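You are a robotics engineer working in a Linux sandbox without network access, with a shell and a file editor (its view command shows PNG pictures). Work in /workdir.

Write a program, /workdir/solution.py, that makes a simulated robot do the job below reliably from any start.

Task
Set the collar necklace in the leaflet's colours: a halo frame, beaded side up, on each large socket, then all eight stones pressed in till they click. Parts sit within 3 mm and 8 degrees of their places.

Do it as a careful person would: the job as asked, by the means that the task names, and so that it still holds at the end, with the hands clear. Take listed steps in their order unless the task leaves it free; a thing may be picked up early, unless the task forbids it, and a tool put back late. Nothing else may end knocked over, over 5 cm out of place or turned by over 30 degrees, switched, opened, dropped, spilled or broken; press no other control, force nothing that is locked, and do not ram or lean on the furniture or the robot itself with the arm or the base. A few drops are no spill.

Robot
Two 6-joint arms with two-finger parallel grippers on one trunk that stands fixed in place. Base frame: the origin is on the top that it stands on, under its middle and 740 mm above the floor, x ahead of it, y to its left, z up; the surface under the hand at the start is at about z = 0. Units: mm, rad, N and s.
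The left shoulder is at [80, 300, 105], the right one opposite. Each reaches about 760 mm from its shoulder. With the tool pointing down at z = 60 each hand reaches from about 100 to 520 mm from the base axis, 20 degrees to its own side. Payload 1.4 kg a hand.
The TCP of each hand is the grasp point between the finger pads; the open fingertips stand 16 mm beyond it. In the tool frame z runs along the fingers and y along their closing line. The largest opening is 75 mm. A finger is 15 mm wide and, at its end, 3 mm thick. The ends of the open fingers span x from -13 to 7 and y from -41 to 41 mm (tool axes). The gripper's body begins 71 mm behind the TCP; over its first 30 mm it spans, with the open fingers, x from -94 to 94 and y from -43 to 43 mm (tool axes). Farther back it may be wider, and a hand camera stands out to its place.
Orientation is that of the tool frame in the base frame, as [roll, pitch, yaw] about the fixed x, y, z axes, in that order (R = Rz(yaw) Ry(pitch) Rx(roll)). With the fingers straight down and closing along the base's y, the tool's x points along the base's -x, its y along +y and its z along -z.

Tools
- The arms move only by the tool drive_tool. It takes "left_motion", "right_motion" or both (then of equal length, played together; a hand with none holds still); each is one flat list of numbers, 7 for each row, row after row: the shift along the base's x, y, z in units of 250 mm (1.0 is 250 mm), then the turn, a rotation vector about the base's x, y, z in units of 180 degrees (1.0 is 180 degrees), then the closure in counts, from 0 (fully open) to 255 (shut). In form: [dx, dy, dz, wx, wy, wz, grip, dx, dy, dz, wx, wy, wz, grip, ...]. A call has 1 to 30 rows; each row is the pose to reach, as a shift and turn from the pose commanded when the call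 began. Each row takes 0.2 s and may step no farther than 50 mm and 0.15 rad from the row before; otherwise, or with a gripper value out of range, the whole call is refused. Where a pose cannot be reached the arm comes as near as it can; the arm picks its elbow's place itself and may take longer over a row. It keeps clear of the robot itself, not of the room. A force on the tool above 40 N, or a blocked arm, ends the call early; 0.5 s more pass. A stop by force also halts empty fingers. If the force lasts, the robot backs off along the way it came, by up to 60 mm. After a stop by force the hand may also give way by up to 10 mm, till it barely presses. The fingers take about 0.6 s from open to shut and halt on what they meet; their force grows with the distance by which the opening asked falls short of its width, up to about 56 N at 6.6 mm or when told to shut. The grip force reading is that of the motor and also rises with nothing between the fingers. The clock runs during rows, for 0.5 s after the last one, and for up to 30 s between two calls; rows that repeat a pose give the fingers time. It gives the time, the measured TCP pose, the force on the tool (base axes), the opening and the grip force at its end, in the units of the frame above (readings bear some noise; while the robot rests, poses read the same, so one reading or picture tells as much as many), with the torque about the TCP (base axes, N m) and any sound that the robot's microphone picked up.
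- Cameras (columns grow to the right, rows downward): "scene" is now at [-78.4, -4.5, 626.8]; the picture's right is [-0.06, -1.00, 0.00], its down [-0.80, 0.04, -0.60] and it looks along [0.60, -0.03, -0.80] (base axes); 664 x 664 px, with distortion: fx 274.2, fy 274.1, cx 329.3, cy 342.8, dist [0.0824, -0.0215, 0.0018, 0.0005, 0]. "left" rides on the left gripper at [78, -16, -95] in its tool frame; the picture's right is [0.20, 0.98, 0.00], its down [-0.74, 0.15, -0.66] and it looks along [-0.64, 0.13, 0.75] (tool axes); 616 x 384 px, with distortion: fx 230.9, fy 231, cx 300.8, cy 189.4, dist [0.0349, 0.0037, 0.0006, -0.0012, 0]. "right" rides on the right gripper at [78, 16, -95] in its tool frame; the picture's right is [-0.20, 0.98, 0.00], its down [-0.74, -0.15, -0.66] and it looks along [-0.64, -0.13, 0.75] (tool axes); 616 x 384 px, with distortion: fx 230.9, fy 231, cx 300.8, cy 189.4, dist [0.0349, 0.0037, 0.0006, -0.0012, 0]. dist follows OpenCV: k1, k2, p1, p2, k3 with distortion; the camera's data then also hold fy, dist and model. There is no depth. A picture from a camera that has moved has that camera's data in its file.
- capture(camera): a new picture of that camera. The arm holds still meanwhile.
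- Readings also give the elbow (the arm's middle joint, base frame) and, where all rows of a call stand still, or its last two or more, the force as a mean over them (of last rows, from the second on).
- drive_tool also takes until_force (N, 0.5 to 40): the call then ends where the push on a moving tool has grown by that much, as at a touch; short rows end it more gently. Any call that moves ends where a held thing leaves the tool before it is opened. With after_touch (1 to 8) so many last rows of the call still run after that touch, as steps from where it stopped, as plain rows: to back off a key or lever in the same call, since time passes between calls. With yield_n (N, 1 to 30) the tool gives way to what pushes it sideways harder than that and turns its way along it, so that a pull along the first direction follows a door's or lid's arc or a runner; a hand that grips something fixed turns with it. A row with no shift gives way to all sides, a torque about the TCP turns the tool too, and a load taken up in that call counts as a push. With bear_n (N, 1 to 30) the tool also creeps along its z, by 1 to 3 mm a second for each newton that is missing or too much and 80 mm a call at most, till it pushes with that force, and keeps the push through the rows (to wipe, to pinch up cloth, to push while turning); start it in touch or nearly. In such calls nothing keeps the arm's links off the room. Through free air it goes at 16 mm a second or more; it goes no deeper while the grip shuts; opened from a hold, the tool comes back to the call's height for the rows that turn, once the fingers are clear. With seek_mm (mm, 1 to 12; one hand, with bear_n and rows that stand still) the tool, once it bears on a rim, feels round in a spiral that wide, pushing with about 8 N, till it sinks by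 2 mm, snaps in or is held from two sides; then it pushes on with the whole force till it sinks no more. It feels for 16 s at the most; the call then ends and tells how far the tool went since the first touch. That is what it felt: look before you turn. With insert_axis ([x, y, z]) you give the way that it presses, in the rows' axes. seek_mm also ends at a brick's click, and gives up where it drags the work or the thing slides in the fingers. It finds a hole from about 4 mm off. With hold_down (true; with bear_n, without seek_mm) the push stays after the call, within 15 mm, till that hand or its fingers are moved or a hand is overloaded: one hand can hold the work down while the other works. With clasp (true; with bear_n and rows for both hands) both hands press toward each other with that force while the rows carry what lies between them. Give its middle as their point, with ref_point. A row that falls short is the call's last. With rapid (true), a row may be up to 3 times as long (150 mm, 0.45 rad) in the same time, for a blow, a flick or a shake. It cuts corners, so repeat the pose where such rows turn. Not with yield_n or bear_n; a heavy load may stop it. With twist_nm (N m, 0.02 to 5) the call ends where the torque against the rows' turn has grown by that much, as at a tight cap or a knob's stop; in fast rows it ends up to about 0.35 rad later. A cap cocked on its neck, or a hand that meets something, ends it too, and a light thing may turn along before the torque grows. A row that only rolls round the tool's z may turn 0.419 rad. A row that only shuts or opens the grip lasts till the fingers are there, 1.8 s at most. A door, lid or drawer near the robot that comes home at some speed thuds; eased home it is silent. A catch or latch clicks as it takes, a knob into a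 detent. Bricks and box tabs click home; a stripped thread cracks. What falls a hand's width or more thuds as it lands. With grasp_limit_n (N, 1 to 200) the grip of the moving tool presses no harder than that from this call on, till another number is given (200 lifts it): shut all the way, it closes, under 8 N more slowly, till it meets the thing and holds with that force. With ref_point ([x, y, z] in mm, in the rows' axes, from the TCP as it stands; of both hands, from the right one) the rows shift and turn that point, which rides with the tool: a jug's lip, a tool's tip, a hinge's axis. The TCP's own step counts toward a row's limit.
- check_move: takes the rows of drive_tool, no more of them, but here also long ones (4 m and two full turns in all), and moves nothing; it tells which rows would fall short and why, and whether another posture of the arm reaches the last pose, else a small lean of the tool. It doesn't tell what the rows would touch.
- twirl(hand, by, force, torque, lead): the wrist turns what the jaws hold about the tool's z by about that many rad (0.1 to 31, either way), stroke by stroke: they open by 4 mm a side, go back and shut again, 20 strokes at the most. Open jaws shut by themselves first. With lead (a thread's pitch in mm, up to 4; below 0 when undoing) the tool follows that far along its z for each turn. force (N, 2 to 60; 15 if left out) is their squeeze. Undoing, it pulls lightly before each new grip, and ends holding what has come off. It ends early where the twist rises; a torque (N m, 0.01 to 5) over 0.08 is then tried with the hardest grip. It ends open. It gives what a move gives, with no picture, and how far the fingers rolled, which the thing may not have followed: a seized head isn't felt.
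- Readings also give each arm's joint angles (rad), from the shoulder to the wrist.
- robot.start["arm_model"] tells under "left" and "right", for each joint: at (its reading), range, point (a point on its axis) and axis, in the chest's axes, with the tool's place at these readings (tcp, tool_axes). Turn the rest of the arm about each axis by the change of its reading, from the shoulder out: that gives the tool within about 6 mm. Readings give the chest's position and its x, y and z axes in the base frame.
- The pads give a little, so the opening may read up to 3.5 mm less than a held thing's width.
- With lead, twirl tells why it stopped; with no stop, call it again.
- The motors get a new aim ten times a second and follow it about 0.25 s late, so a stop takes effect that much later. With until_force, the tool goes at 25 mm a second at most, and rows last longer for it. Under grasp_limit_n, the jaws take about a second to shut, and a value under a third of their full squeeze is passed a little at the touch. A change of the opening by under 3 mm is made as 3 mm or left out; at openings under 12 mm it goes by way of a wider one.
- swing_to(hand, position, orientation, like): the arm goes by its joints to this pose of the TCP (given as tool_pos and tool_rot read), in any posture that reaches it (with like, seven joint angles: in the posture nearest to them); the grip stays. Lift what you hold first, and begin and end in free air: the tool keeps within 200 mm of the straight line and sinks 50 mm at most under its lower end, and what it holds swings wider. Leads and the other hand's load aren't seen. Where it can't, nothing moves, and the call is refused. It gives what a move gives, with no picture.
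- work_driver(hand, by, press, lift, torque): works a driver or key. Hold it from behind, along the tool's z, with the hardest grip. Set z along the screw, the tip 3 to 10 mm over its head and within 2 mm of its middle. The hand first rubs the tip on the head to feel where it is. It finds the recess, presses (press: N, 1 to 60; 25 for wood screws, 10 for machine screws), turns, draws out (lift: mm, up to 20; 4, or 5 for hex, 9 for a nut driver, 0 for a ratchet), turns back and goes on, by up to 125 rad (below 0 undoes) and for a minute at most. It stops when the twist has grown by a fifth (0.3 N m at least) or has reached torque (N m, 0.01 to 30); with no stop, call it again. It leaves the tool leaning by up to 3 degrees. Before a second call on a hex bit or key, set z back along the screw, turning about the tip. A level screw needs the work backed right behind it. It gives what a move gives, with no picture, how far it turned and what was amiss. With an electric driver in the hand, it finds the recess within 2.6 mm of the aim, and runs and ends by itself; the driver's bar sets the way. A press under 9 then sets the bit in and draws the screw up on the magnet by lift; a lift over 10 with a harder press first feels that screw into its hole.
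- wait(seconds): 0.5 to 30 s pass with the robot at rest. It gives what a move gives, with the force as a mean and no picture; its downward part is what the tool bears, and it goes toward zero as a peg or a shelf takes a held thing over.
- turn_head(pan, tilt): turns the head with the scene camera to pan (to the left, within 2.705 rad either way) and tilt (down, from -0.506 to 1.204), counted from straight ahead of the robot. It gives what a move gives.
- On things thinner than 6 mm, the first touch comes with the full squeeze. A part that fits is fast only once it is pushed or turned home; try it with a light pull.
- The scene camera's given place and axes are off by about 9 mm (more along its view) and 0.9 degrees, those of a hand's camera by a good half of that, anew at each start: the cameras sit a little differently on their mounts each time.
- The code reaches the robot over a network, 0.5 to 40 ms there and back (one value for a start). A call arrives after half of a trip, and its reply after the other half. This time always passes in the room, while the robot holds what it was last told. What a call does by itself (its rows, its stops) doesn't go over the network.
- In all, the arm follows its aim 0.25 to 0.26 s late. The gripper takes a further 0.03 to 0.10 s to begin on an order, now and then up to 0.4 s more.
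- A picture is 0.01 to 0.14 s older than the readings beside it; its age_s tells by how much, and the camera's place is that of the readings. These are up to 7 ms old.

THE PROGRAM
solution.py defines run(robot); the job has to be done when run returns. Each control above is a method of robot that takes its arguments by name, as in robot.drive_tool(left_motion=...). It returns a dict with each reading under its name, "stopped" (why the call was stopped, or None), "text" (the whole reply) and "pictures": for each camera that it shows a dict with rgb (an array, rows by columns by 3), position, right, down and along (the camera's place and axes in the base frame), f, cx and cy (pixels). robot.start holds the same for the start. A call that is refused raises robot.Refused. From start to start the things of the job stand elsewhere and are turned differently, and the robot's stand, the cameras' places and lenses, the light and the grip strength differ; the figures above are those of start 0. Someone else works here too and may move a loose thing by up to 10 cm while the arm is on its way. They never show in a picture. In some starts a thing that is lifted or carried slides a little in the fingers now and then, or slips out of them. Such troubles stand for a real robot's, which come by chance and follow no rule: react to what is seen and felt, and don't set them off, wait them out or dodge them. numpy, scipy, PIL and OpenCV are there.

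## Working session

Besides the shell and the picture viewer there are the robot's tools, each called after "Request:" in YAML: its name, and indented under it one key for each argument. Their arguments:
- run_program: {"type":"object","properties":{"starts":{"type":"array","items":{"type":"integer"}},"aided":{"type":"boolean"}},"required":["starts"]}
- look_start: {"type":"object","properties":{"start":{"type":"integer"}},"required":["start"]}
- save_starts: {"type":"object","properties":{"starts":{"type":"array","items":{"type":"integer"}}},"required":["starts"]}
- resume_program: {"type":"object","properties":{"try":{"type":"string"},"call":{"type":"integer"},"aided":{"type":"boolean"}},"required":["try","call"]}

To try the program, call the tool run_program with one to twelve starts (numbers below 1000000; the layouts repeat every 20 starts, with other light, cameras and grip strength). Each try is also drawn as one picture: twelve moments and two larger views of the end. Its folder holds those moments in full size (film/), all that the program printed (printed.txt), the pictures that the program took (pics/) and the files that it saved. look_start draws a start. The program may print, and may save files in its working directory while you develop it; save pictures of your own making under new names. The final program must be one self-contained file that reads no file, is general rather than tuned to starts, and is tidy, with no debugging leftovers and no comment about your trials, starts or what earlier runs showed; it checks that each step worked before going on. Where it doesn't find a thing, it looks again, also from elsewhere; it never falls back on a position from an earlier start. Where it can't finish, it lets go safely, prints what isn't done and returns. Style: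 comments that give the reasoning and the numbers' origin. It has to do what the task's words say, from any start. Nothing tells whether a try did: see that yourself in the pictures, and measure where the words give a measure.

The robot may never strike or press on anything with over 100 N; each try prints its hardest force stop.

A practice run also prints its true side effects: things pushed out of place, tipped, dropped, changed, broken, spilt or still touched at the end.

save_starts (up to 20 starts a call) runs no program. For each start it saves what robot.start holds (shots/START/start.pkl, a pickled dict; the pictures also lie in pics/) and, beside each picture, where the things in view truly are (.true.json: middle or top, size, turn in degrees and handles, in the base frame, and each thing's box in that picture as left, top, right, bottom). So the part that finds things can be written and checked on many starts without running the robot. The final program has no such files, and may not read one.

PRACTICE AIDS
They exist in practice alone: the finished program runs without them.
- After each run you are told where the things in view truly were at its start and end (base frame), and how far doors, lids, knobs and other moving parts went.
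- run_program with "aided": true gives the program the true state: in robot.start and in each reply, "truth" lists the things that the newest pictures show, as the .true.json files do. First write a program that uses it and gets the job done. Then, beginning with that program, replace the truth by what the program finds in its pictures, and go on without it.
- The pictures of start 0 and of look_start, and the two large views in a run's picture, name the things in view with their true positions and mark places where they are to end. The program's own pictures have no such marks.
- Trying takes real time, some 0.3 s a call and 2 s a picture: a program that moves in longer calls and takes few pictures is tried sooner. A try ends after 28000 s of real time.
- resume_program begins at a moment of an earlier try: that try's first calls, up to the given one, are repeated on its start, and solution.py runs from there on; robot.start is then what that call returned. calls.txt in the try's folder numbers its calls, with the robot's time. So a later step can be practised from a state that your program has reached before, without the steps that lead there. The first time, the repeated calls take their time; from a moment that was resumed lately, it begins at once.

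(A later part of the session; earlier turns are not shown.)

```bash
cd /workdir && cat src/30_arm.py
```

```text
# ---------------------------------------------------------------- the arms

JOINTS = [0, 1, 3, 4, 5, 6]          # the third of the seven readings is no joint
# Half widths of the joints' friction: a joint stays put till its order is that far ahead.
FRICTION = np.array([0.22, 0.85, 0.25, 0.2, 0.4, 0.3]) * DEG
STIFFNESS = np.array([80, 80, 80, 40, 10, 10]) * 1000.0    # N mm per rad, from pushes on the table
PLAY = 0.17 * DEG                    # half the play between a motor and its link

# What the readings don't tell about an arm, learnt from every picture of the board.
OFFSET, BASE, SLACK, SAG, WRIST, STRAY = (slice(0, 6), slice(6, 9), slice(9, 15), slice(15, 18),
                                          slice(18, 24), slice(24, 30))
DOUBT = np.r_[np.array([3, 2, 2, 2, 2, 2]) * DEG, 12, 12, 1.5, [0.08 * DEG] * 6, [0.3 * DEG] * 3,
              [0.7] * 3, [0.3 * DEG] * 3, [0.06 * DEG] * 6]


class Arm:
    """One arm. Its poses are those of the true tool in the board's frame."""

    def __init__(self, robot, side, board):
        self.robot, self.side = robot, side
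        start = robot.start
        model = start["arm_model"][side]
        chest = pose(np.transpose(start["chest axes"]), start["chest position"])
        self.zero = np.array(model["at"])[JOINTS]
        self.limits = np.array(model["range"])[JOINTS]
        self.axes = unit(np.array(model["axis"])[JOINTS] @ chest[:3, :3].T)
        self.pivots = apply(chest, np.array(model["point"])[JOINTS])
        self.home = chest @ pose(Rotation.from_matrix(np.transpose(model["tool_axes"])).as_matrix(), model["tcp"])
        self.forget(board)
        self.slack = np.zeros(6)
        self.q, self.grip, self.clicks = self.zero, 0, 0
        self.read(start)
        self.order = self.q.copy()       # the motors' aim, counted from the middle of their friction

        view = View(start["pictures"][side])
        self.mount = np.linalg.inv(self.chain(self.q)[0]) @ view.T
        self.body = np.r_[BODY, self.mount[:3, 3] + CAMERA_R * unit(np.r_[CUBE, CUBE * [1, 0, 1], np.eye(3), -np.eye(3)])]
        self.mount, self.mount_edges = fit_mount([view], [self.opening], self.mount)

    # -- where it is

    def forget(self, board):
        """Begin to learn afresh, with the board at that pose in the base frame."""
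        self.to_board = np.linalg.inv(board)
        self.foot = apply(self.to_board, self.pivots[0]) * [1, 1, 0]
        self.state, self.spread = np.zeros(len(DOUBT)), np.diag(DOUBT ** 2)
        self.state[SLACK.start] = -PLAY

    def chain(self, q):
        """The tool's pose in the base frame by the arm model, its Jacobian and the joints' places."""
        T, axes, pivots = np.eye(4), [], []
        for axis, pivot, angle in zip(self.axes, self.pivots, q - self.zero):
            axes.append(T[:3, :3] @ axis)
            pivots.append(apply(T, pivot))
            turn = rot(axis * angle)
            T = T @ pose(turn, pivot - turn @ pivot)
        T, axes, pivots = T @ self.home, np.array(axes), np.array(pivots)
        return T, np.r_[np.cross(axes, T[:3, 3] - pivots).T, axes.T], pivots

    def true(self, q, slack=None):
        """The tool's true pose at readings q, and its derivatives by the state and by q."""
        x, slack = self.state, self.slack if slack is None else slack
        T, _, pivots = self.chain(q)
        # The hand's weight bends the three pitch joints by its lever about each.
        hand = (T[:3, 3] + pivots[5]) / 2
        lever = np.cross(hand - pivots[1:4], -UP) @ rot((q[0] - self.zero[0]) * UP) @ self.axes[1] / 300
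        T, J, _ = self.chain(q + x[OFFSET] + x[STRAY] + x[SLACK] * slack + np.r_[0, x[SAG] * lever, 0, 0])
        T = self.to_board @ T @ nudge(np.eye(4), x[WRIST])
        T[:3, 3] += x[BASE]
        J = np.kron(np.eye(2), self.to_board[:3, :3]) @ J
        H = np.c_[J, np.eye(6)[:, :3], J * slack, J[:, 1:4] * lever, np.kron(np.eye(2), T[:3, :3]), J]
        return T, H, J

    @property
    def tool(self):
        return self.true(self.q)[0]

    @property
    def load(self):
        """The upward force on the tool; up to 13 N of it may be the joints' friction."""
        return self.reply[self.side + "_contact_force"][2]

    @property
    def empty(self):
        """Whether shut fingers hold nothing; the smallest part keeps them 7 mm apart."""
        return self.opening < 4.5

    def listen(self, reply):
        self.clicks += any(word in str(reply.get("heard")) for word in ("snap", "click"))
        return reply

    def read(self, reply):
        """Take in a reply's readings. The pose is read more finely than the joints, so use both."""
        self.reply = self.listen(reply)
        self.opening = reply[self.side + "_grip_width"]
        q = np.array(reply[self.side + "_joint angles"])[JOINTS]
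        T, J, _ = self.chain(q)
        told = pose(Rotation.from_euler("xyz", reply[self.side + "_tool_rot"]).as_matrix(),
                    reply[self.side + "_tool_pos"])
        weight = 1 / np.array([0.2, 0.2, 0.2, 0.001, 0.001, 0.001])
        A = J * weight[:, None]
        q = q + np.linalg.solve(A.T @ A + np.eye(6) / 0.001 ** 2, A.T @ (gap(told, T) * weight))
        moved, self.q = q - self.q, q
        self.slack = np.clip(self.slack + moved / PLAY, -1, 1)
        # The stray part of a joint's error is drawn anew as the joint moves.
        keep = np.ones(len(DOUBT))
        keep[STRAY] = 0.9 * np.exp(-np.abs(moved) / (2 * DEG))
        self.state *= keep
        self.spread = self.spread * np.outer(keep, keep) + np.diag((1 - keep ** 2) * DOUBT ** 2)

    def doubt(self):
        """Covariance of the tool's pose."""
        H = self.true(self.q)[1]
        return H @ self.spread @ H.T

    @property
    def untaught(self):
        return np.trace(self.doubt()[:3, :3]) > 6 ** 2

    def learn(self, seen, covariance):
        """Kalman update by a picture: the tool's pose and covariance after the fit to its edges."""
        before = self.state.copy()
        for _ in range(3):
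            T, H, _ = self.true(self.q)
            prior = H @ self.spread @ H.T
            gain = self.spread @ H.T @ np.linalg.inv(prior)
            self.state = before + gain @ (gap(seen, T) + H @ (self.state - before))
        self.spread = self.spread - gain @ (prior - covariance) @ gain.T
        self.spread = (self.spread + self.spread.T) / 2

    def solve(self, goal, seed=None):
        """Joint readings that put the tool at goal, or None where they lie out of range."""
        if seed is None:
            # Start from the elbow-up posture, turned towards the goal and rolled to its yaw.
            aim = np.linalg.inv(self.to_board) @ goal
            to_wrist = apply(aim, (-44, 0, -165)) - self.pivots[0]
            bearing = np.arctan2(to_wrist[1], to_wrist[0])
            yaw = np.arctan2(-aim[0, 1], aim[1, 1])
            seed = np.r_[bearing, 0.55, 1.2, 1.4, np.pi / 2, (bearing - yaw + np.pi) % (2 * np.pi) - np.pi]
        q = np.array(seed, float)
        for _ in range(25):
            T, _, J = self.true(q, np.clip(self.slack + (q - self.q) / PLAY, -1, 1))
            step = np.linalg.lstsq(J, gap(goal, T), rcond=None)[0]
            q += step * min(1, 0.5 / max(np.abs(step).max(), 1e-9))
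            if np.abs(step).max() < 3e-4:
                return q if self.room(q) > 0 else None
        return None

    def room(self, q):
        """The least way from q to a joint's limit, less what friction takes."""
        return (np.minimum(q - self.limits[:, 0], self.limits[:, 1] - q) - FRICTION - 0.7 * DEG).min()

    def hide(self, view, links):
        """Blank the first so many links in a view; each fits into a box of 110 mm."""
        T, _, pivots = self.chain(self.q + self.state[OFFSET])
        joints = np.r_[[self.foot], apply(self.to_board, np.r_[pivots[1:5], [T[:3, 3]]])]
        for ends in list(zip(joints, joints[1:]))[:links]:
            view.blank(np.concatenate([end + 55 * CUBE for end in ends]))

    def capture(self):
        view = View(self.listen(self.robot.capture(camera=self.side))["pictures"][self.side])
        view.T = self.mount
        hide_hand(view, self.opening)
        view.T = self.tool @ self.mount
        return view

    # -- moving

    def send(self, orders, opening=None, **options):
        """Send rows given as joint orders; gives the reply."""
        if opening is not None:
            self.grip = int(round(np.clip(255 * (1 - opening / 75), 0, 255)))
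        steps = [self.order]
        for order in orders:
            # A row may span 50 mm and 0.15 rad; a longer one is cut up.
            stride = gap(self.chain(order)[0], self.chain(steps[-1])[0])
            count = int(max(norm(stride[:3]) / 42, norm(stride[3:]) / 0.13)) + 1
            steps += list(np.linspace(steps[-1], order, count + 1)[1:])
        for first in range(1, len(steps), 30):
            origin, rows = self.chain(self.order)[0], []
            for step in steps[first:first + 30]:
                twist = gap(self.chain(step)[0], origin)
                rows += [*map(float, twist[:3] / 250), *map(float, twist[3:] / np.pi), self.grip]
            self.read(self.robot.drive_tool(**{self.side + "_motion": rows}, **options))
            self.order = step
            if self.reply["stopped"]:
                break
        return self.reply

    def follow(self, path, opening=None):
        """Take the joints along path, each order ahead of its joint by the friction."""
        path, first = np.array(path), self.q
        steps = np.diff(np.r_[[first], path], axis=0)
        moving = np.abs(path - first).max(0) > 0.03 * DEG
        way = np.sign(steps) * moving
        for i in range(1, len(way)):
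            way[i] = np.where(np.abs(steps[i]) > 1e-5, way[i], way[i - 1])
        orders = list(path + way * FRICTION)
        reply = self.send(orders + orders[-1:], opening)
        event('follow',side=self.side,first=first,goal=path[-1],q=self.q,way=way[-1],last=self.slack,free=True,n=len(path))  #dbg
        self.settle(first, way[-1], reply["stopped"] is None)
        return reply

    def settle(self, first, way, whole):
        """After a move through free air, tell from the readings where the orders stand.

        A joint that moved trails its order by about the friction, so no error can pile up, whatever
        a stop has done to the order. Joints land some 0.2 degrees at random, so a short move's
        lesson is taken only in part.
        """
        moved = np.abs(self.q - first)
        lead = np.clip(self.order - self.q, -FRICTION, FRICTION)
        lead = np.where((moved > 0.12 * DEG) & (way != 0), way * FRICTION, lead) * whole
        trust = np.where(moved > 2 * DEG, 0.75, 0.45) if whole else 1.0
        self.order += trust * (self.q + lead - self.order)

    def line(self, first, last, pace):
        """Joint path that takes the fingertips straight from first to last, softly at both ends."""
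        here, goal = self.true(first)[0], self.true(last)[0]
        start, end = apply(here, TIP), apply(goal, TIP)
        length = max(norm(end - start) / pace, norm(gap(goal, here)[3:]) / 0.08, np.abs(last - first).max() / 0.09)
        count = int(np.ceil(length)) + (length > 1)
        path = []
        for share in np.arange(1, count) / count:
            share = 0.6 * share + 0.4 * share * share * (3 - 2 * share)
            # The joints' even way gives the turn, so the wrist never rolls through its limit.
            even = first + share * (last - first)
            T, tip = self.true(even)[0], start + share * (end - start)
            q = self.solve(placed(T[:3, :3], tip), even)
            if q is None:
                # Round the arm's own foot: keep to the joints' way, but at the line's height.
                q = self.solve(placed(T[:3, :3], np.r_[apply(T, TIP)[:2], tip[2]]), even)
            path.append(even if q is None else q)
        return path + [last]

    def route(self, goals, pace):
        """Joint path through the poses in straight lines, at pace mm a row; None if out of reach."""
        path = [self.q]
        for goal in goals:
            near = norm(gap(goal, self.true(path[-1])[0])[3:]) < 0.3
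            end = self.solve(goal, path[-1] if near else None)
            if end is None:
                return None
            path += self.line(path[-1], end, pace)
        return path[1:]

    def play(self, path, opening=None):
        if path is None:
            raise Trouble(f"the {self.side} hand can't reach where it should go")
        stopped = self.follow(path, opening)["stopped"]
        if stopped:
            raise Trouble(f"the {self.side} hand was stopped: {stopped}")

    def move(self, goal, opening=None, pace=12.0):
        self.play(self.route([goal], pace), opening)

    def levers(self, point):
        """How a point of the tool moves with each joint (mm per rad, a column for each)."""
        T, _, J = self.true(self.q)
        return J[:3] + np.cross(J[3:].T, apply(T, point) - T[:3, 3]).T

    def trim(self, point, miss):
        """Shift a point of the tool by a few mm at most.

        Every joint that moves sticks and slips by some 0.3 degrees, so only base, shoulder and
        wrist pitch are used, and only those that have something to do. The steps add up on the
        orders till a stuck joint breaks loose. Near the arm's foot shoulder and wrist move the
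        point much the same way; there the elbow stands in for the shoulder.
        """
        levers, step = self.levers(point), np.zeros(6)
        joints = [0, 1, 3] if abs(np.linalg.det(unit(levers.T[[0, 1, 3]]))) > 0.45 else [0, 2, 3]
        step[joints] = np.linalg.solve(levers[:, joints], miss)
        step *= 0.8 * (np.abs(step) * norm(levers.T) > [0.25, 0.4, 0.25, 0.25, 0, 0])
        way = np.sign(step)
        order = self.order + step + way * np.maximum(0.5 * FRICTION - (self.order - self.q) * way, 0)
        self.send([np.clip(order, self.q - FRICTION - 1.5 * DEG, self.q + FRICTION + 1.5 * DEG)] * 2)

    def lower(self, point, depth):
        """Let the tool sink by the shoulder alone. What stops it is pushed by some 0.7 N for each mm left."""
        order, end = self.order.copy(), self.q[1] + FRICTION[1] - depth / self.levers(point)[2, 1]
        orders = [np.r_[order[0], shoulder, order[2:]] for shoulder in np.linspace(order[1], end, 5)[1:]]
        self.send(orders + orders[-1:])

    def press(self, point, forces):
        """Push straight down at a point of the tool, harder by steps, till something clicks; then ease off."""
        rest, give, clicks = self.q, -self.levers(point)[2] / STIFFNESS, self.clicks
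        for force in forces:
            order = rest + force * give + [0, FRICTION[1], 0, 0, 0, 0]
            stopped = self.send([(self.order + order) / 2, order, order])["stopped"]
            note('press',force,self.reply.get('heard'),apply(self.tool,point),self.reply[self.side+'_contact_force'],stopped)  #dbg
            if stopped or self.clicks > clicks:
                break
        self.relax()

    def relax(self):
        """Stop pushing on whatever the tool has met."""
        self.send([(self.order + self.q) / 2, self.q, self.q])

    def set_fingers(self, opening):
        self.send([self.order] * 4, opening, grasp_limit_n=200)

    def release(self, opening):
        """Ease the squeeze before the fingers open, or the pads may flick the part away."""
        self.send([self.order] * 4, grasp_limit_n=3)
        note('eased',self.opening,self.reply[self.side+'_gripper_force'])  #dbg
        self.send([self.order] * 5, opening)

    def close(self):
        """Shut the fingers slowly till they touch, so as not to knock the part askew, and then hard."""
        self.send([self.order] * 8, 0, grasp_limit_n=6)
        note('soft',self.opening)  #dbg
        self.send([self.order] * 4, 0, grasp_limit_n=200)
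```

```bash
cd /workdir && cat src/50_ground.py src/60_bench.py src/70_stock.py
```

```text
# ------------------------------------------------------- room for the hands

class Ground:
    """A height map of everything that a hand could touch, in cells of 1 mm."""
    LOW, CELLS = np.array([-480.0, -640.0]), (860, 1280)

    def __init__(self, collar, robot_parts, parts=()):
        xs, ys = (low + np.arange(count) for low, count in zip(self.LOW, self.CELLS))
        beyond = np.maximum(np.abs(xs)[:, None] - BOARD_HALF[0], np.abs(ys) - BOARD_HALF[1])
        self.z = np.where(beyond > 0, 0, np.where(beyond > -RIM_WIDTH, RIM_Z, BOARD_Z)).astype(np.float32)
        self.z += np.maximum(xs - LEAFLET_X + 4, 0)[:, None] / np.tan(LEAFLET_LEAN)
        lying = flat_pose(*collar)
        cells = np.round(collar[:2] - self.LOW).astype(int) + np.mgrid[-135:136, -135:136].reshape(2, -1).T
        cells = cells[on_collar((cells + self.LOW - collar[:2]) @ lying[:2, :2])]
        self.z[tuple(cells.T)] = np.maximum(self.z[tuple(cells.T)], PLATE_Z)
        self.flat = self.z.copy()
        discs = [(*p[:2], 4.5, SOCKET_Z) for p in apply(lying, SOCKETS)]
        discs += [(*p, POST_R, POST_Z) for p in POSTS] + [(x, y, r, HOLDER_Z) for x, y, r, _ in HOLDERS]
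        discs += [(*p.centre[:2], p.shape.radius, p.top) for p in parts] + robot_parts
        self.robot_parts = robot_parts
        for x, y, radius, z in discs:
            rows, columns = (np.flatnonzero(np.abs(d) <= radius) for d in (xs - x, ys - y))
            inside = np.hypot(xs[rows, None] - x, ys[columns] - y) <= radius
            self.z[np.ix_(rows, columns)] = np.maximum(self.z[np.ix_(rows, columns)], z * inside)
        self.wide = {0: self.z}

    def height(self, points, margin=0, layer=None):
        """The highest thing within margin of each point."""
        if margin not in self.wide:
            disc = cv2.getStructuringElement(cv2.MORPH_ELLIPSE, (2 * margin + 1,) * 2)
            self.wide[margin] = cv2.dilate(self.z, disc)
        cell = np.clip(np.round(np.asarray(points)[..., :2] - self.LOW), 0, np.array(self.CELLS) - 1).astype(int)
        return (self.wide[margin] if layer is None else layer)[cell[..., 0], cell[..., 1]]

    def support(self, points):
        """The height of the table, the board or the collar's plate."""
        return self.height(points, layer=self.flat)

    def open(self, points):
        """Whether a part could lie there: between the mast and the leaflet, and not within the robot."""
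        return np.all([points[..., 0] < LEAFLET_X - 8, points[..., 0] > self.robot_parts[0][0] + 20]
                      + [norm(points[..., :2] - (x, y)) > radius + 8 for x, y, radius, z in self.robot_parts if z > 1], 0)

    def edges(self):
        """Points on all that the map knows to show an edge, the ruler at the near rim and the leaflet's foot."""
        marked = (cv2.morphologyEx(self.z, cv2.MORPH_GRADIENT, np.ones((2, 2))) > 1.9) | (self.z > self.flat)
        marked &= self.z < 40
        x, y = (-self.LOW).astype(int)
        marked[x - 137:x - 131, y - 240:y + 240] = marked[x + int(LEAFLET_X) - 5:x + int(LEAFLET_X) + 5] = True
        top, foot = (way(self.z, np.ones((3, 3)))[marked] for way in (cv2.dilate, cv2.erode))
        return np.concatenate([np.c_[np.argwhere(marked) + self.LOW, z] for z in (top, (top + foot) / 2, foot)])

    def depth(self, points, margin=0):
        return (self.height(points, margin) - points[..., 2]).max()

    def crowding(self, arm, T, shut, opening):
        """The cost of a pose for a hand that opens between two widths; infinite where it would hit."""
        # The hand's lean is good to about a degree, which is 2 mm at its body.
        body = apply(T, arm.body)
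        if self.depth(body, 6) > -3:
            return np.inf
        fingers = apply(T, finger_cloud(shut, opening))
        depths = np.array([self.depth(fingers, margin) for margin in (0, 1, 2, 4)])
        if depths[0] > 1.2:
            return np.inf
        return np.clip(depths - 0.3, 0, 1.5) @ [3.0, 2.0, 1.0, 0.3] + 0.2 * np.clip(self.depth(body, 12) + 9, 0, 10)


@lru_cache(maxsize=None)
def finger_cloud(shut, opening):
    """Points on both fingers as they move between two widths. They widen away from the camera."""
    points = []
    for z in np.r_[16.5, 14.4, 12, 9, 6:-58:-5]:
        far = np.interp(z, (-57, 14.4, 16.5), (-100, -6.4, -5.5))
        thick = np.interp(z, (-57, -35, -11, 16.5), (25, 17.5, 7.6, 3.0))
        xs, ys = np.linspace(far, 6.2, 7), np.linspace(shut / 2, opening / 2 + thick, 4)
        points.append(np.stack(np.broadcast_arrays(xs[:, None], np.r_[ys, -ys], z), -1).reshape(-1, 3))
    return np.concatenate(points)

# ----------------------------------------------------- looking and travelling

CARRY_Z = 38.0            # fingertips in transit: a held stone clears one on the rim by 7 mm and can't fall far
YAWS = np.arange(-180, 180, 15) * DEG


def raised(T, z):
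    """T lifted till its fingertips are at least at z."""
    return pose(T[:3, :3], T[:3, 3] + max(z - apply(T, TIP)[2], 0) * UP)


class Bench:
    """Both arms and what is known of the things before them."""

    def __init__(self, robot):
        self.robot = robot
        # Till the board is found, take it to lie straight ahead; that does for parking the arms.
        self.board, self.collar = flat_pose(320, 0, 0), np.r_[COLLAR_ON_BOARD, 0]
        self.arms = [Arm(robot, side, self.board) for side in ("left", "right")]
        self.out = list(self.arms)          # the arms that aren't parked
        self.loose = []                     # the parts that are still to be set
        self.frames, self.stones = {}, {}   # the colours that are set, by socket
        self.clicked = {}                   # whether it clicked, for each socket that a stone was left in
        self.held = None                    # the part in a hand, in that tool's frame
        self.last_seen = None               # the place of the part that is being worked on
        self.setbacks = 0
        self.rng = np.random.default_rng(0)

    @property
    def parts(self):
        """All parts that lie or sit somewhere."""
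        return (self.loose + [self.seated(k, FRAME, colour) for k, colour in self.frames.items()]
                + [self.seated(k, LARGE if k < 5 else MINI, colour) for k, colour in self.stones.items()])

    def seated(self, k, shape, colour):
        foot = PLATE_Z if shape is FRAME else SOCKET_Z - CLICK_DEPTH
        return Part(shape, colour, np.r_[self.socket(k)[:2], foot + shape.foot], UP)

    def socket(self, k):
        return apply(flat_pose(*self.collar), SOCKETS[k])

    def ground(self, without=None):
        # The head's mast stands at the base's origin; each arm's foot on a flush plate 200 mm long.
        base = np.linalg.inv(self.board)
        robot_parts = [(*base[:2, 3], 55, 700)]
        for arm in self.arms:
            robot_parts += [(*arm.foot[:2], 52, 150)] + [(*arm.foot[:2] + y * base[:2, 1], 48, 0.5) for y in (-68, 68)]
        return Ground(self.collar, robot_parts, [p for p in self.parts if p is not without])

    def look(self, arm):
        """Take a picture with a hand's camera, and place it, the arm and the collar by it."""
        view = arm.capture()
        for other in self.arms:
            other.hide(view, 2 if other is arm else 5)
        parts = self.parts + ([self.held.moved(arm.tool)] if self.held else [])
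        view.hidden = [(p.middle, p.shape.radius + (0 if p.shape is FRAME else 1.5)) for p in parts if not on_post(p)]
        collar = locate(arm, view, self.collar, (1, 1, DEG))
        if collar is not None:
            self.collar = collar
        event('view',T=view.T,side=arm.side,mount=arm.mount,opening=arm.opening,collar=self.collar,placed=view.placed,tag=getattr(self,'tag',''),held=self.held and vars(self.held)|{'shape':self.held.shape.name})  #dbg
        return view

    def overview(self):
        """Park the arms and find board and collar with the head's camera; gives its view."""
        for arm in list(self.out):
            self.park(arm)
        pan, tilt = self.robot.start["head pan, tilt"]
        for turn in ((0, 0), (0.12, 0), (-0.12, 0.05), (0, -0.12)):
            if any(turn):
                self.robot.turn_head(pan=pan + turn[0], tilt=min(tilt + turn[1], 1.2))
            found = find_board(self.robot.capture(camera="scene")["pictures"]["scene"])
            if found:
                break
        else:
            raise Trouble("the head's camera doesn't show the board with the collar")
        board, view, collar = found
        shift = gap(board, self.board)
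        if norm(shift[:3]) + 300 * abs(shift[5]) > 10:
            self.board, self.loose = board, []
            for arm in self.arms:
                arm.forget(board)
        if norm((collar - self.collar) * [1, 1, 100]) > 3:
            self.collar = collar
        for arm in self.arms:
            arm.hide(view, 5)
        return view

    def strain(self, arm, T):
        """The cost of a pose for an arm: near its limits, stretched out or across the other's side."""
        x, y, _ = apply(self.board, T[:3, 3])
        side = y if arm.side == "left" else -y
        # Close to the robot the mast is in the way of an arm that reaches across.
        within = side > max(-170, 80 - x) and norm(T[:2, 3] - arm.foot[:2]) < 620
        q = arm.solve(T) if within else None
        if q is None or arm.room(q) < 2 * DEG or q[2] > 2.7:
            return np.inf
        return (max(1 - arm.room(q) / (12 * DEG), 0) + 2 * max(q[2] - 2.0, 0) + max(-side, 0) / 150
                + 0.25 * abs(q[5]))

    def cheapest(self, options, extra):
        """Of (cost, option) pairs, the cheapest once extra(option), which is slow, is added.

        After setbacks the costs are shaken a little, so that what failed isn't tried just so again.
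        """
        best = np.inf, None
        options = [(cost + 0.3 * min(self.setbacks, 4) * self.rng.random(), option) for cost, option in options]
        for cost, option in sorted(options, key=lambda pair: pair[0]):
            if cost >= best[0]:
                break
            cost += extra(option)
            if cost < best[0]:
                best = cost, option
        return best

    def park(self, arm):
        """Draw an arm back beside its own foot, out of the other's way and the head camera's."""
        out = 1 if arm.side == "left" else -1
        goal = np.linalg.inv(self.board) @ placed(down(0.2 * out, -25 * DEG), arm.pivots[0] * [1, 1, 0]
                                                  + [185, 35 * out, 125])
        self.sweep(arm, goal)
        self.out.remove(arm)

    def travel(self, arm, goal, opening=None):
        """Bring a hand to goal. Only one arm at a time is out over the board."""
        for other in list(self.out):
            if other is not arm:
                self.park(other)
        self.out = [arm]
        self.sweep(arm, goal, opening)

    def sweep(self, arm, goal, opening=None, pace=30.0):
        """Lift the hand, take it round whatever is in the way, and let it down to goal."""
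        ground, here = self.ground(), arm.tool
        if apply(here, TIP)[2] < CARRY_Z - 6:
            arm.move(raised(here, CARRY_Z), pace=9)
            here = arm.tool
        over = raised(goal, CARRY_Z)
        hub = arm.foot + 290 * unit([1, -0.5 * np.sign(arm.foot[1] - self.arms[arm is self.arms[0]].foot[1]), 0])
        hub[2] = max(55, min(apply(here, TIP)[2], apply(over, TIP)[2]))
        halfway = placed(here[:3, :3], apply(over, TIP)), placed(over[:3, :3], apply(here, TIP))
        best = np.inf, None
        for via in ([], halfway[:1], halfway[1:], [placed(down(0), hub)],
                    [placed(here[:3, :3], hub), placed(over[:3, :3], hub)], [raised(here, 100), raised(over, 100)]):
            path = arm.route(list(via) + [over], pace)
            if path:
                points = np.array([apply(arm.true(q)[0], np.r_[arm.body, [TIP]]) for q in path])
                depth = max(min(ground.depth(points, 8), 3), ground.depth(points, 3))
                best = min(best, (depth, path), key=lambda pair: pair[0])
                if depth < 0:
                    break
        note('travel',arm.side,apply(goal,TIP),'depth',best[0],len(via))  #dbg
        arm.play(best[1] if best[0] < 6 else None, opening)
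        if over[2, 3] > goal[2, 3] + 0.5:
            arm.move(goal)

    def viewpoint(self, point, arms, height, earlier=()):
        """An arm and a pose from which its camera sees point well, and from a new side."""
        ground, options = self.ground(), []
        for arm in arms:
            for yaw in YAWS:
                for lean in np.array([0, -15, -30, 20]) * DEG:
                    # The camera sees best a little behind the fingertips; if need be it looks past them.
                    for ahead, cost in ((0.45 * height - 5, 0), (-30, 1.0), (-110, 2.5)):
                        T = placed(down(yaw, lean), np.r_[point[:2], height] + ahead * heading(yaw))
                        sight = unit(apply(T, arm.mount[:3, 3]) - point)
                        cost += sum(2.5 * max(1 - norm(sight - unit(v.eye - point)) / 0.65, 0) for v in earlier)
                        cost += self.blindness(point, yaw) + abs(lean) / (50 * DEG) + 0.6 * (arm not in self.out)
                        options.append((cost, (arm, T)))
        return self.cheapest(options, lambda o: ground.crowding(*o, 0, 20) + self.strain(*o))[1]

    def blindness(self, point, yaw):
        """The cost of looking from point away from the collar, whose edges place a picture best."""
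        away = point[:2] - self.collar[:2]
        return 0.5 * (1 + heading(yaw)[:2] @ unit(away)) * min(norm(away) / 150, 1)

    def views_of(self, point, count, height=CARRY_Z, arms=None, earlier=()):
        """Up to count new views of point, each from another side."""
        views = []
        for _ in range(count):
            found = self.viewpoint(point, arms or self.arms, height, [*earlier, *views])
            if found:
                self.travel(*found, opening=20)
                views.append(self.look(found[0]))
        return views


# ------------------------------------------------------------- taking stock

KIT = Counter({FRAME: 5, LARGE: 5, MINI: 3})


def grid_points(xs, ys):
    return np.array([(x, y, 10.0) for x in xs for y in ys])


class Stock(Bench):
    """Finding the parts."""

    @property
    def missing(self):
        return KIT - Counter(part.shape for part in self.parts)

    def survey(self, points):
        """Views from close above that show each point's surroundings twice."""
        views = []
        for arm in sorted(self.arms, key=lambda arm: arm not in self.out):
            mine = [p for p in points if min(self.arms, key=lambda a: norm(a.foot - p)) is arm]
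            if mine and arm.untaught:
                # The arm's readings are still centimetres off; the collar is the landmark to begin on.
                views += self.views_of(self.socket(2), 2, 65, [arm])
                if arm.untaught:
                    continue
            while mine:
                point = mine.pop(int(np.argmin(norm(np.array(mine) - arm.tool[:3, 3]))))
                around = point + 25 * heading(np.arange(4) * np.pi / 2)
                earlier = [v for v in views if v.placed and norm(v.eye - point) < 235 and v.sees(around).all()]
                if len(earlier) < 2:
                    views += self.views_of(point, 1, 55, [arm], earlier)
        return views

    def inspect(self, part):
        """Measure a part afresh from three sides; None if there is none at its place."""
        self.tag = 'close'  #dbg
        views, ground = self.views_of(part.middle, 3), self.ground(without=part)
        if part.shape is FRAME:
            return recognise_frame(views, part.centre, ground)
        stone = recognise_stone(views, part.middle, ground)
        note('inspect',part,part.centre,'->',stone and (str(stone),stone.centre,round(tilt_of(stone.axis)/DEG),round(float(stone.score),2)))  #dbg
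        return stone if stone and stone.score > 0.2 and self.vacant(stone, part) else None

    def vacant(self, part, without=None):
        """Whether a newly found part is neither a known one nor one of the board's white rings."""
        taken = [(p.middle, p.shape.radius) for p in self.parts
                 if p is not without and (p.shape is FRAME) == (part.shape is FRAME)]
        if part.shape is not FRAME and part.colour not in STONES:
            taken += [((x, y, HOLDER_Z - 3), r) for x, y, r, _ in HOLDERS] + [((*p, POST_Z - 3), POST_R) for p in POSTS]
        return all(norm(part.middle - middle) > radius for middle, radius in taken)

    def search(self, views, low, high):
        """Recognise anew all loose parts between the corners low and high."""
        old = [p for p in self.loose if (p.centre[:2] > low).all() and (p.centre[:2] < high).all()]
        self.loose = [p for p in self.loose if p not in old]
        ground = self.ground()
        likely = [p.centre for p in old if p.shape is FRAME] + [np.r_[post, POST_Z - 0.6] for post in POSTS]
        likely += [self.seated(k, FRAME, None).centre for k in range(5)]
        for point in likely + [point for _, point in hints(views, ground, low, high)[0][:12]]:
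            if self.missing[FRAME] and self.vacant(Part(FRAME, None, point, UP)):
                frame = recognise_frame(views, point, ground)
                if frame and not on_post(frame):
                    frame = self.inspect(frame)
                if frame and self.vacant(frame):
                    self.loose.append(frame)

        ground, doubtful = self.ground(), []
        likely = [p.middle for p in old if p.shape is not FRAME] + [self.socket(k) + 3 * UP for k in self.clicked]
        for point in likely + [point for _, point in hints(views, ground, low, high)[1][:20]]:
            if any(norm(point[:2] - p.middle[:2]) < p.shape.radius + 2
                   for p in self.parts + doubtful if p.shape is not FRAME):
                continue
            stone = recognise_stone(views, point, ground)
            if stone and stone.score > 0.12 and self.vacant(stone):
                close = [v for v in best_views(views, point) if norm(v.eye - point) < 250]
                note('candidate',stone,stone.centre,tilt_of(stone.axis)/DEG,stone.score,len(close))  #dbg
                if stone.colour in STONES and stone.score > 0.3 and len(close) > 1:
                    self.loose.append(stone)
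                else:
                    # Few and far views fit anything, so their score says less.
                    stone.score *= (2 + len(close)) / 6
                    doubtful.append(stone)
        for stone in sorted(doubtful, key=lambda stone: -stone.score)[:8]:
            if self.missing[LARGE] or self.missing[MINI]:
                stone = self.inspect(stone)
                if stone and self.missing[stone.shape]:
                    self.loose.append(stone)
        note('stock',*[f'{p}{p.centre.round()}{tilt_of(p.axis)/DEG:.0f}' for p in self.loose])  #dbg

    def take_stock(self, near=None):
        """Look for what is missing: round near, then on the board, then wherever a hand reaches."""
        self.tag = 'survey'  #dbg
        if near is not None:
            views = self.survey(near * [1, 1, 0] + grid_points((-60, 60), (-60, 60)))
            self.search(views + self.views_of(near, 1, 55), near[:2] - 115, near[:2] + 115)
        areas = grid_points((-190, -80, 30, 130), range(-240, 241, 120)), \
            grid_points(range(-300, 141, 110), range(-360, 361, 90))
        for points in areas:
            if self.missing:
                self.tag = 'survey'  #dbg
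                scene = self.overview()
                views = self.survey(points[self.ground().open(points)])
                self.search([scene] + views, np.array([-400, -430]), np.array([LEAFLET_X, 430]))

    def pattern(self):
        """The leaflet's colours for frames and stones, once they agree with the parts at hand."""
        panel, ground = apply(LEAFLET, PANEL), self.ground()
        options = [(back / 40 + abs(yaw) / 30 + 0.5 * (arm not in self.out),
                    (arm, placed(down(yaw * DEG, lean * DEG), np.r_[panel[:2], 55] - back * heading(yaw * DEG))))
                   for arm in self.arms for back in (115, 145, 175, 205) for yaw in range(-30, 31, 15)
                   for lean in (-22, -30)]
        readings, colours = [], None
        for _ in range(4):
            chosen = self.cheapest(options, lambda o: ground.crowding(*o, 75, 75) + self.strain(*o))[1]
            if chosen is None:
                break
            options = [(cost, o) for cost, o in options if norm(o[1][:3, 3] - chosen[1][:3, 3]) > 20]
            self.travel(*chosen, opening=75)
            self.tag = 'leaflet'  #dbg
            readings += filter(None, [read_leaflet(self.look(chosen[0]))])
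            if not readings:
                continue
            misfits = [{name: sum(r[i][name] for r in readings) for name in names} for i, names in enumerate(readings[0])]
            colours = [min(misfit, key=misfit.get) for misfit in misfits]
            # The parts show their colours better than the print, so each must find a place in the pattern.
            at_hand = [part.colour for part in self.parts if part.colour]
            costs = np.reshape([[misfit.get(name, 1e3) - min(misfit.values()) for misfit in misfits] for name in at_hand],
                               (len(at_hand), len(misfits)))
            rows, places = linear_sum_assignment(costs)
            for row, place in zip(rows, places):
                if costs[row, place] < 0.2 * len(readings):
                    colours[place] = at_hand[row]
            if costs[rows, places].sum() == 0:
                break
        if colours is None:
            raise Trouble("the leaflet can't be read")
        return colours[:5], colours[5:]
```

```bash
cd /workdir && cat src/80_hands.py
```

```text
# ----------------------------------------------------------- picking and placing

# Leaning by -50 degrees the hand meets the table with its camera, by +37 with its fingers' roots.
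LEANS = np.array([-48, -44, -38, -30, -20, -10, 0, 10, 20, 26, 31, 35]) * DEG
CLEARANCE = 9.0            # by which the fingers open wider than a part
RAKE = 66.0                # the opening for pushing a part along with one finger
# Where room is short the hand stands aside, as far as its 12 mm pads allow, or opens less: cost, shift, clearance.
STANCES = sorted((cost + more, aside, clearance) for cost, aside in ((0, 0), (1, -2.7), (1.5, 2.3), (2.5, -5))
                 for more, clearance in ((0, CLEARANCE), (1.5, 5.0)))


@dataclass
class Grip:
    arm: Arm
    R: np.ndarray          # the tool's axes
    point: np.ndarray      # where in the tool's frame the part's middle is to be
    opening: float


def pitch_of(axis, yaw):
    """How far an axis leans towards yaw."""
    return np.arctan2(axis @ heading(yaw), axis[2])


def wrapped(angle):
    return (angle + np.pi) % (2 * np.pi) - np.pi


def tilt_cost(tilt):
    """The cost of letting go of a stone at that tilt, by the turns that it will still need.

    From its centre of mass: under 12 degrees it stands up, under 65 it comes to rest on stud and
    rim, under 97 on its rim, and beyond that on its dome.
    """
    return np.interp(abs(wrapped(tilt)) / DEG, (0, 8, 14, 35, 55, 88, 97, 110), (0, 1, 4, 4, 5.5, 7, 10, 20))


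def righted(R, axis):
    """R turned the shortest way till axis, given in its frame, points up."""
    turn = np.cross(R @ axis, UP)
    return rot(unit(turn) * tilt_of(R @ axis)) @ R


class Hands(Stock):
    """Taking parts up and setting them down."""

    def __init__(self, robot):
        super().__init__(robot)
        self.failed = []           # the places and grips of picks that didn't work

    def arm_cost(self, arm, T):
        """The cost of working at a pose, for the arm and for its camera."""
        yaw = np.arctan2(-T[0, 1], T[1, 1])
        return self.blindness(T[:3, 3], yaw) + self.strain(arm, T) + self.strain(arm, raised(T, CARRY_Z)) / 10

    def room_cost(self, ground, arm, T, shape):
        cost = ground.crowding(arm, T, 2 * shape.radius, 2 * shape.radius + CLEARANCE)
        return cost if np.isinf(cost) else cost + self.arm_cost(arm, T)

    def grip_at(self, ground, part, arm, yaw, lean):
        """The cost and the best grip on a part's rim, for that heading and lean."""
        # The tips reach 1.4 mm past the middle of a rim that is in line with them, and so stay clear
        # of a frame under the stone; a rim that lies across them needs twice that. They are longer
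        # on the camera's side, so the part is taken a little towards it.
        bite = 2.0 if part.shape is FRAME else 1.4 + 1.4 * abs(np.sin(pitch_of(part.axis, yaw) - lean))
        R, width, least, best = down(yaw, lean), 2 * part.shape.radius, np.inf, None
        for cost, aside, clearance in STANCES:
            if cost >= least:
                break
            point = TIP + [1.7 + aside, 0, 0.2 * aside - bite]
            fingers = apply(placed(R, part.middle, point), finger_cloud(width, width + clearance))
            lift = max((ground.support(fingers) - fingers[:, 2]).max() + 0.2, 0)
            if lift < bite:
                grip = Grip(arm, R, point - lift * R[2], width + clearance)
                cost += 1.5 * lift + ground.crowding(arm, placed(R, part.middle, grip.point), width, grip.opening)
                if cost < least:
                    least, best = cost, grip
        return least + (self.arm_cost(arm, placed(R, part.middle, best.point)) if best else 0), best

    def plan_grip(self, part, extra):
        """The cost and the best grip on a part, given extra(arm, yaw, lean) as the cost of what is to follow."""
        ground, options = self.ground(without=part), []
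        failed = [grip for place, grip in self.failed if norm(place - part.centre) < 12]
        for yaw in np.arange(-180, 180, 5) * DEG:
            # The pads turn a part square to them only if it is nearly so; else it can just be moved.
            askew = abs(np.arcsin(part.axis @ heading(yaw + np.pi / 2)))
            for lean, arm in product(LEANS, self.arms):
                cost = min((askew / (9 * DEG)) ** 2, 6 + 3 * askew) + abs(lean) / (20 * DEG) + 0.3 * (arm not in self.out)
                cost += sum(3 * max(1 - norm((grip.R - down(yaw, lean)).ravel()) / 0.6, 0) for grip in failed if grip.arm is arm)
                options.append((cost + extra(arm, yaw, lean), (arm, yaw, lean)))
        cost, option = self.cheapest(options, lambda option: self.grip_at(ground, part, *option)[0])
        grip = option and self.grip_at(ground, part, *option)[1]
        note('grip',part,cost,option and (option[0].side,round(option[1]/DEG),round(option[2]/DEG),round(float(grip.point[0]),1),round(float(16.9-grip.point[2]),1),round(grip.opening-2*part.shape.radius)))  #dbg
        return cost, grip

    def plan_seat(self, arm, held, k):
        """The cost and the tool's axes with which arm best sets a held part on socket k."""
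        ground, goal = self.ground(), self.seated(k, held.shape, held.colour).centre
        options = [(0.0, righted(down(yaw), held.axis)) for yaw in YAWS]
        return self.cheapest(options, lambda R: self.room_cost(ground, arm, placed(R, goal, held.centre), held.shape))

    def steer(self, arm, point, target, tolerance, look=None):
        """Bring a point of the tool to target(), and check by the camera (by look, if given).

        The tolerance is along the camera's heading, along the closing line and in height. Each
        trim lands about 0.7 mm at random, so it takes some tries, and the later ones may be less good.
        """
        seen, blocked, short = False, 0, 0.0
        for tries in range(24):
            T = arm.tool
            miss, side = target() + short * UP - apply(T, point), unit(T[:3, 1] * [1, 1, 0])
            off = norm(np.array([np.cross(side, UP), side, UP]) @ miss / tolerance)
            if off < 1.2 + max(tries - 8, 0) / 10:
                if seen:
                    note('steer',tries,miss)  #dbg
                    return
                (look or self.look)(arm)
                seen = True
                continue
            if norm(miss) > 5:
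                arm.move(pose(T[:3, :3], T[:3, 3] + miss), pace=6)
            else:
                arm.trim(point, miss)
            seen = False
            sunk = (apply(T, point) - apply(arm.tool, point))[2]
            blocked += miss[2] < -0.4 and sunk < -0.3 * miss[2] and arm.load > 13
            if blocked == 2:
                # The hand stands on something. A little short of the aim will do, more won't.
                arm.relax()
                blocked, short = 0, (apply(arm.tool, point) - target())[2] + 0.3
                note('blocked',short,arm.load)  #dbg
                if short > 2:
                    raise Trouble(f"the {arm.side} hand meets something {short:.1f} mm over its aim")
        raise Trouble(f"the {arm.side} hand stays {norm(miss):.1f} mm off its aim")

    def sight(self, arm, part, doubt=1.0):
        """Find a part again in a new picture, where errors of the hand's place cancel."""
        patch = Patch(self.look(arm), part.middle)
        found = fit_part(part, [patch], patch.shifts(doubt * np.array([1, 1, 0.35])), rounds=8)
        note('sight',found.centre-part.centre,found.score,part.score)  #dbg
        if found.score < 0.05 or norm(found.centre - part.centre) > 2.5 * doubt:
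            self.loose.remove(part)
            raise Trouble(f"the {part} isn't where it was")
        part.centre = found.centre

    def gauge(self, arm):
        """Measure the held part's place between the fingers, which centre it but may let it slide."""
        if arm.empty:
            raise Trouble(f"the {self.held} isn't between the fingers")
        view = copy(self.look(arm))
        view.T = arm.mount
        patch = Patch(view, self.held.middle)
        found = fit_part(self.held, [patch], patch.shifts((1.5, 0.3, 0.5)), rounds=9)
        free = fit_part(found, [patch], patch.shifts((1, 0.5, 0.5)), [(0, 0.2, 0)])  #dbg
        note('gauge',found.centre,found.centre-self.held.centre,found.score,'w',arm.opening,'free',free.centre-found.centre,np.cross(found.axis,free.axis)/DEG,free.score)  #dbg
        self.held = found

    def pick(self, part, grip):
        arm = grip.arm
        self.failed.append((part.centre, grip))
        self.tag = 'pick'  #dbg
        over = part.top + 5 - apply(placed(grip.R, part.middle, grip.point), finger_cloud(0, 0))[:, 2].min()
        self.travel(arm, placed(grip.R, part.middle + (over + 3) * UP, grip.point), grip.opening)
        self.sight(arm, part, 2.0)
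        self.steer(arm, grip.point, lambda: part.middle + over * UP, (1.5, 1.2, 3))
        arm.move(placed(grip.R, part.middle + 2.5 * UP, grip.point), pace=5)
        self.sight(arm, part)
        # A stone on its stud tips if one finger reaches it much before the other.
        self.steer(arm, grip.point, lambda: part.middle, (1.5, 0.8 if part.shape is FRAME else 0.45, 0.5),
                   lambda arm: self.sight(arm, part))
        held = part.moved(np.linalg.inv(arm.tool))
        arm.close()
        self.loose.remove(part)
        axis = unit(held.axis * [1, abs(held.axis[1]) > np.sin(20 * DEG), 1])
        self.held = replace(held, axis=axis, centre=held.middle * [1, 0, 1] + axis * part.shape.rim / 2)
        self.gauge(arm)
        arm.move(raised(arm.tool, CARRY_Z), pace=6)
        self.gauge(arm)
        self.failed.pop()

    def let_go(self, arm):
        """Take the push off, open the fingers and draw them up. Gives the part as it was left."""
        arm.send([arm.q + np.clip(arm.order - arm.q, -FRICTION / 2, FRICTION / 2)] * 2)
        part, self.held = self.held.moved(arm.tool), None
        arm.release(2 * part.shape.radius + CLEARANCE)
        arm.move(raised(arm.tool, CARRY_Z), pace=5)
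        return part

    def set_down(self, arm, k):
        """Stand the held part on a free spot of the mat, handy for socket k; as upright as the hand can lean."""
        ground, held = self.ground(), self.held
        self.tag = 'down'  #dbg
        fitter = min(self.arms, key=lambda a: norm(a.foot - self.socket(k)))
        spots = grid_points(range(-120, 111, 10), range(-220, 221, 10)) * [1, 1, 0] + BOARD_Z * UP
        spots = spots[ground.height(spots, int(held.shape.radius) + 12) <= BOARD_Z]
        spots = spots[norm(spots[:, None] - apply(flat_pose(*self.collar), SOCKETS)).min(1) > 45]
        costs = (sum(np.maximum(np.abs(norm(spots - a.foot) - 300) - 50, 0) / 40 for a in (arm, fitter))
                 + norm(spots - self.socket(2)) / 200 + 0.5 * (ground.height(spots, 32) > BOARD_Z))
        needed, hull = -pitch_of(down(0) @ held.axis, 0), held.hull
        options = []
        for cost, spot in sorted(zip(costs, spots), key=lambda pair: pair[0])[:60:5]:
            for lean in {np.clip(needed, min(most, 0), max(most, 0)) for most in LEANS}:
                for yaw in YAWS[::2]:
                    R = down(yaw, lean)
                    options.append((cost + tilt_cost(tilt_of(R @ held.axis)) + abs(lean) / (40 * DEG),
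                                    (R, spot, hull[np.argmin(hull @ R[2])])))
        cost, option = self.cheapest(options, lambda o: self.room_cost(ground, arm, placed(*o), held.shape))
        if option is None:
            raise Trouble(f"there is no room to set the {held} down")
        R, spot, lowest = option
        note('down',spot,cost,needed/DEG,tilt_of(R@held.axis)/DEG)  #dbg
        self.travel(arm, placed(R, spot + 8 * UP, lowest))
        self.gauge(arm)
        self.steer(arm, lowest, lambda: spot + 2 * UP, (4, 4, 1.2))
        arm.lower(lowest, 5)
        self.look(arm)
        note('touch',apply(arm.tool,lowest)-spot)  #dbg
        self.loose.append(self.let_go(arm))

    def plan_rake(self, part):
        """An arm with the first and last pose of a push that takes a part to where that arm has more room.

        One pad of the wide open hand does it, so the hand itself is over the part's goal from the start.
        """
        ground, options = self.ground(without=part), []
        floor, radius = ground.support(part.middle), part.shape.radius
        margin = max(m for m in range(int(radius)) if ground.height(part.middle, m) <= floor + 1 or m == 0)
        for yaw, side in product(np.arange(-180, 180, 5) * DEG, (1, -1)):
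            way = side * heading(yaw + np.pi / 2)
            if ground.height(part.middle + np.outer(np.arange(5, 51, 5), way), margin).max() > floor + 1:
                continue
            for arm, lean, (cost, aside, _) in product(self.arms, LEANS[2:-1], STANCES):
                tip = np.r_[(part.middle + (RAKE / 2 - radius - 5) * way)[:2], floor + 2.5 + 6 * abs(np.sin(lean))]
                first = placed(down(yaw, lean), tip, TIP + [1.7 + aside, 0, 0])
                cost += abs(norm(part.middle + 40 * way - arm.foot) - 300) / 20 + abs(lean) / (20 * DEG)
                options.append((cost, (arm, first, nudge(first, np.r_[45 * way, 0, 0, 0]))))

        def room(option):
            arm, first, last = option
            cost = sum(ground.crowding(arm, T, RAKE, RAKE) for T in (first, (first + last) / 2, last)) / 2
            return cost if np.isinf(cost) else cost + self.arm_cost(arm, first) + self.strain(arm, last)

        return self.cheapest(options, room)[1]

    def rake(self, part, arm, first, last):
        """Push a part along. It may roll, so it has to be looked for afterwards."""
        self.tag = 'rake'  #dbg
        note('rake',arm.side,apply(first,TIP),apply(last,TIP),first[:3,2])  #dbg
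        self.travel(arm, raised(first, part.top + 10), RAKE)
        self.steer(arm, TIP, lambda: apply(raised(first, part.top + 6), TIP), (1.2, 1.2, 3))
        self.steer(arm, TIP, lambda: apply(first, TIP), (1.2, 2, 0.8))
        self.loose.remove(part)
        self.last_seen = apply(last, TIP)
        arm.move(last, pace=4)
        arm.move(raised(arm.tool, CARRY_Z), pace=6)

    def aim(self, arm, k, foot, offset, tolerance):
        """Hold foot just over socket k, where the shoulder's arc will take it down to the socket's middle."""
        arc = arm.levers(foot)[:, 1]
        self.steer(arm, foot, lambda: self.socket(k) + offset + 1.5 * UP + 3 * arc / arc[2] * [1, 1, 0], tolerance)

    def carry(self, arm, k):
        """Take the held part over socket k, after a look at what is there."""
        # The pads give by up to 3.5 mm.
        if not -4.5 < arm.opening - 2 * self.held.shape.radius < 1.0:
            raise Trouble(f"the fingers are {arm.opening:.1f} mm apart, so they don't hold the {self.held} by its rim")
        R = self.plan_seat(arm, self.held, k)[1]
        if R is None:
            raise Trouble(f"the {arm.side} hand has no room at socket {k + 1}")
        self.tag = 'seat'  #dbg
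        if self.held.shape is LARGE:
            # With the hand a little past it, the camera sees the frame clear of the stone.
            past = placed(R, self.socket(k) + 14 * UP - 22 * unit(R[:, 0] * [1, 1, 0]), self.held.foot)
            self.travel(arm, past if np.isfinite(self.room_cost(self.ground(), arm, past, LARGE))
                        else placed(R, self.socket(k) + 35 * UP, self.held.foot))
            self.check_frames([self.look(arm)], [k])
        self.travel(arm, placed(R, self.socket(k) + 12 * UP, self.held.foot))
        self.gauge(arm)

    def check_frames(self, views, sockets):
        """Make sure that the frames on these sockets still lie there, as far as the views show them."""
        ground = Ground(self.collar, [])
        for k in sockets:
            place = self.seated(k, FRAME, None).centre
            frame = recognise_frame(views, place, ground)
            if best_views(views, place) and not (frame and norm((frame.centre - place)[:2]) < 3.5):
                self.last_seen = place
                raise Trouble(f"the {self.frames.pop(k)} frame doesn't lie on socket {k + 1}")

    def find_socket(self, arm, k, rim, least):
        """Let the held part down on socket k, trying to and fro, till its foot is least under the socket's top.

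        rim is the foot's height there when it has missed. One camera can't tell a part that has slid
        out of the fingers from one that has slid along them, but a stop above rim does.
        """
        ahead, clicks = unit(-arm.tool[:3, 0] * [1, 1, 0]), arm.clicks
        for offset in (0, 0, 1.2, -1.2, 0, 2.2, -2.2):
            foot = self.held.foot
            self.aim(arm, k, foot, offset * ahead, (0.5, 0.5, 1.0))
            arm.lower(foot, 8.5)
            self.gauge(arm)
            place = apply(arm.tool, self.held.foot) - self.socket(k)
            note('frame down' if self.held.shape is FRAME else 'stud down',k,offset,place)  #dbg
            if arm.clicks > clicks or place[2] < -least and norm(place[:2]) < 2.5:
                return
            sight = self.held.middle - arm.mount[:3, 3]
            self.held.centre -= sight / (arm.tool[:3, :3] @ sight)[2] * np.clip(place[2] - rim - 0.6, 0, 1.5)
            arm.move(placed(arm.tool[:3, :3], self.socket(k) + 4 * UP, self.held.foot), pace=4)
        raise Trouble(f"the {self.held} doesn't find socket {k + 1}")

    def seat_frame(self, arm, k):
        """Lay the held frame over socket k. Its hole leaves 1.8 mm all round; the plate lies 3.7 mm lower."""
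        self.carry(arm, k)
        self.find_socket(arm, k, 0.0, 1.9)
        self.frames[k] = self.let_go(arm).colour
        self.check_frames([self.look(arm)], [k])

    def seat_stone(self, arm, k):
        """Set the held stone's stud into the funnel of socket k and press till it clicks."""
        self.carry(arm, k)
        clicks = arm.clicks
        # A stud's round tip stops 0.7 mm under the socket's top on its rim, and 2.6 mm in its funnel.
        self.find_socket(arm, k, -0.7, 1.6)
        if arm.clicks == clicks:
            arm.press(self.held.foot, (12, 18, 22))
        colour, shape = self.held.colour, self.held.shape
        self.clicked[k] = arm.clicks > clicks
        if self.clicked[k]:
            self.stones[k] = colour
        self.let_go(arm)
        if not self.clicked[k]:
            # Held a little askew or too deep, a stone doesn't go home; let go, it can right itself.
            self.loose.append(Part(shape, colour, self.socket(k) + (shape.foot - 2.8) * UP, UP))
            self.press_home(self.loose[-1], k)

    def press_home(self, stone, k):
        """Press on the dome of a stone that stands in socket k with the shut fingertips."""
        ground, crown = self.ground(without=stone), stone.centre + stone.shape.dome * UP
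        self.tag = 'top'  #dbg
        options = [(abs(lean) / 8 + 0.6 * (arm not in self.out), (arm, placed(down(yaw, lean * DEG), crown)))
                   for arm in self.arms for yaw in YAWS for lean in (0, -10, 10)]
        chosen = self.cheapest(options, lambda o: self.room_cost(ground, *o, MINI))[1]
        if chosen is None:
            raise Trouble(f"no hand reaches socket {k + 1}")
        arm, T = chosen
        self.travel(arm, raised(T, crown[2] + 8), 2 * stone.shape.radius + CLEARANCE)
        self.sight(arm, stone)
        if norm((stone.centre - self.socket(k))[:2]) > 2.5:
            raise Trouble(f"the {stone} doesn't stand in socket {k + 1}")
        arm.set_fingers(0)
        clicks = arm.clicks
        self.aim(arm, k, TIP, (crown[2] - SOCKET_Z + 1) * UP, (1.0, 0.7, 1.0))
        arm.lower(TIP, 7)
        note('top down',apply(arm.tool,TIP)-crown)  #dbg
        arm.press(TIP, (12, 18, 24, 30))
        self.clicked[k] = arm.clicks > clicks
        if not self.clicked[k]:
            raise Trouble(f"the {stone} doesn't click into socket {k + 1}")
        self.loose.remove(stone)
        self.stones[k] = stone.colour
        arm.move(raised(arm.tool, CARRY_Z), pace=5)
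```

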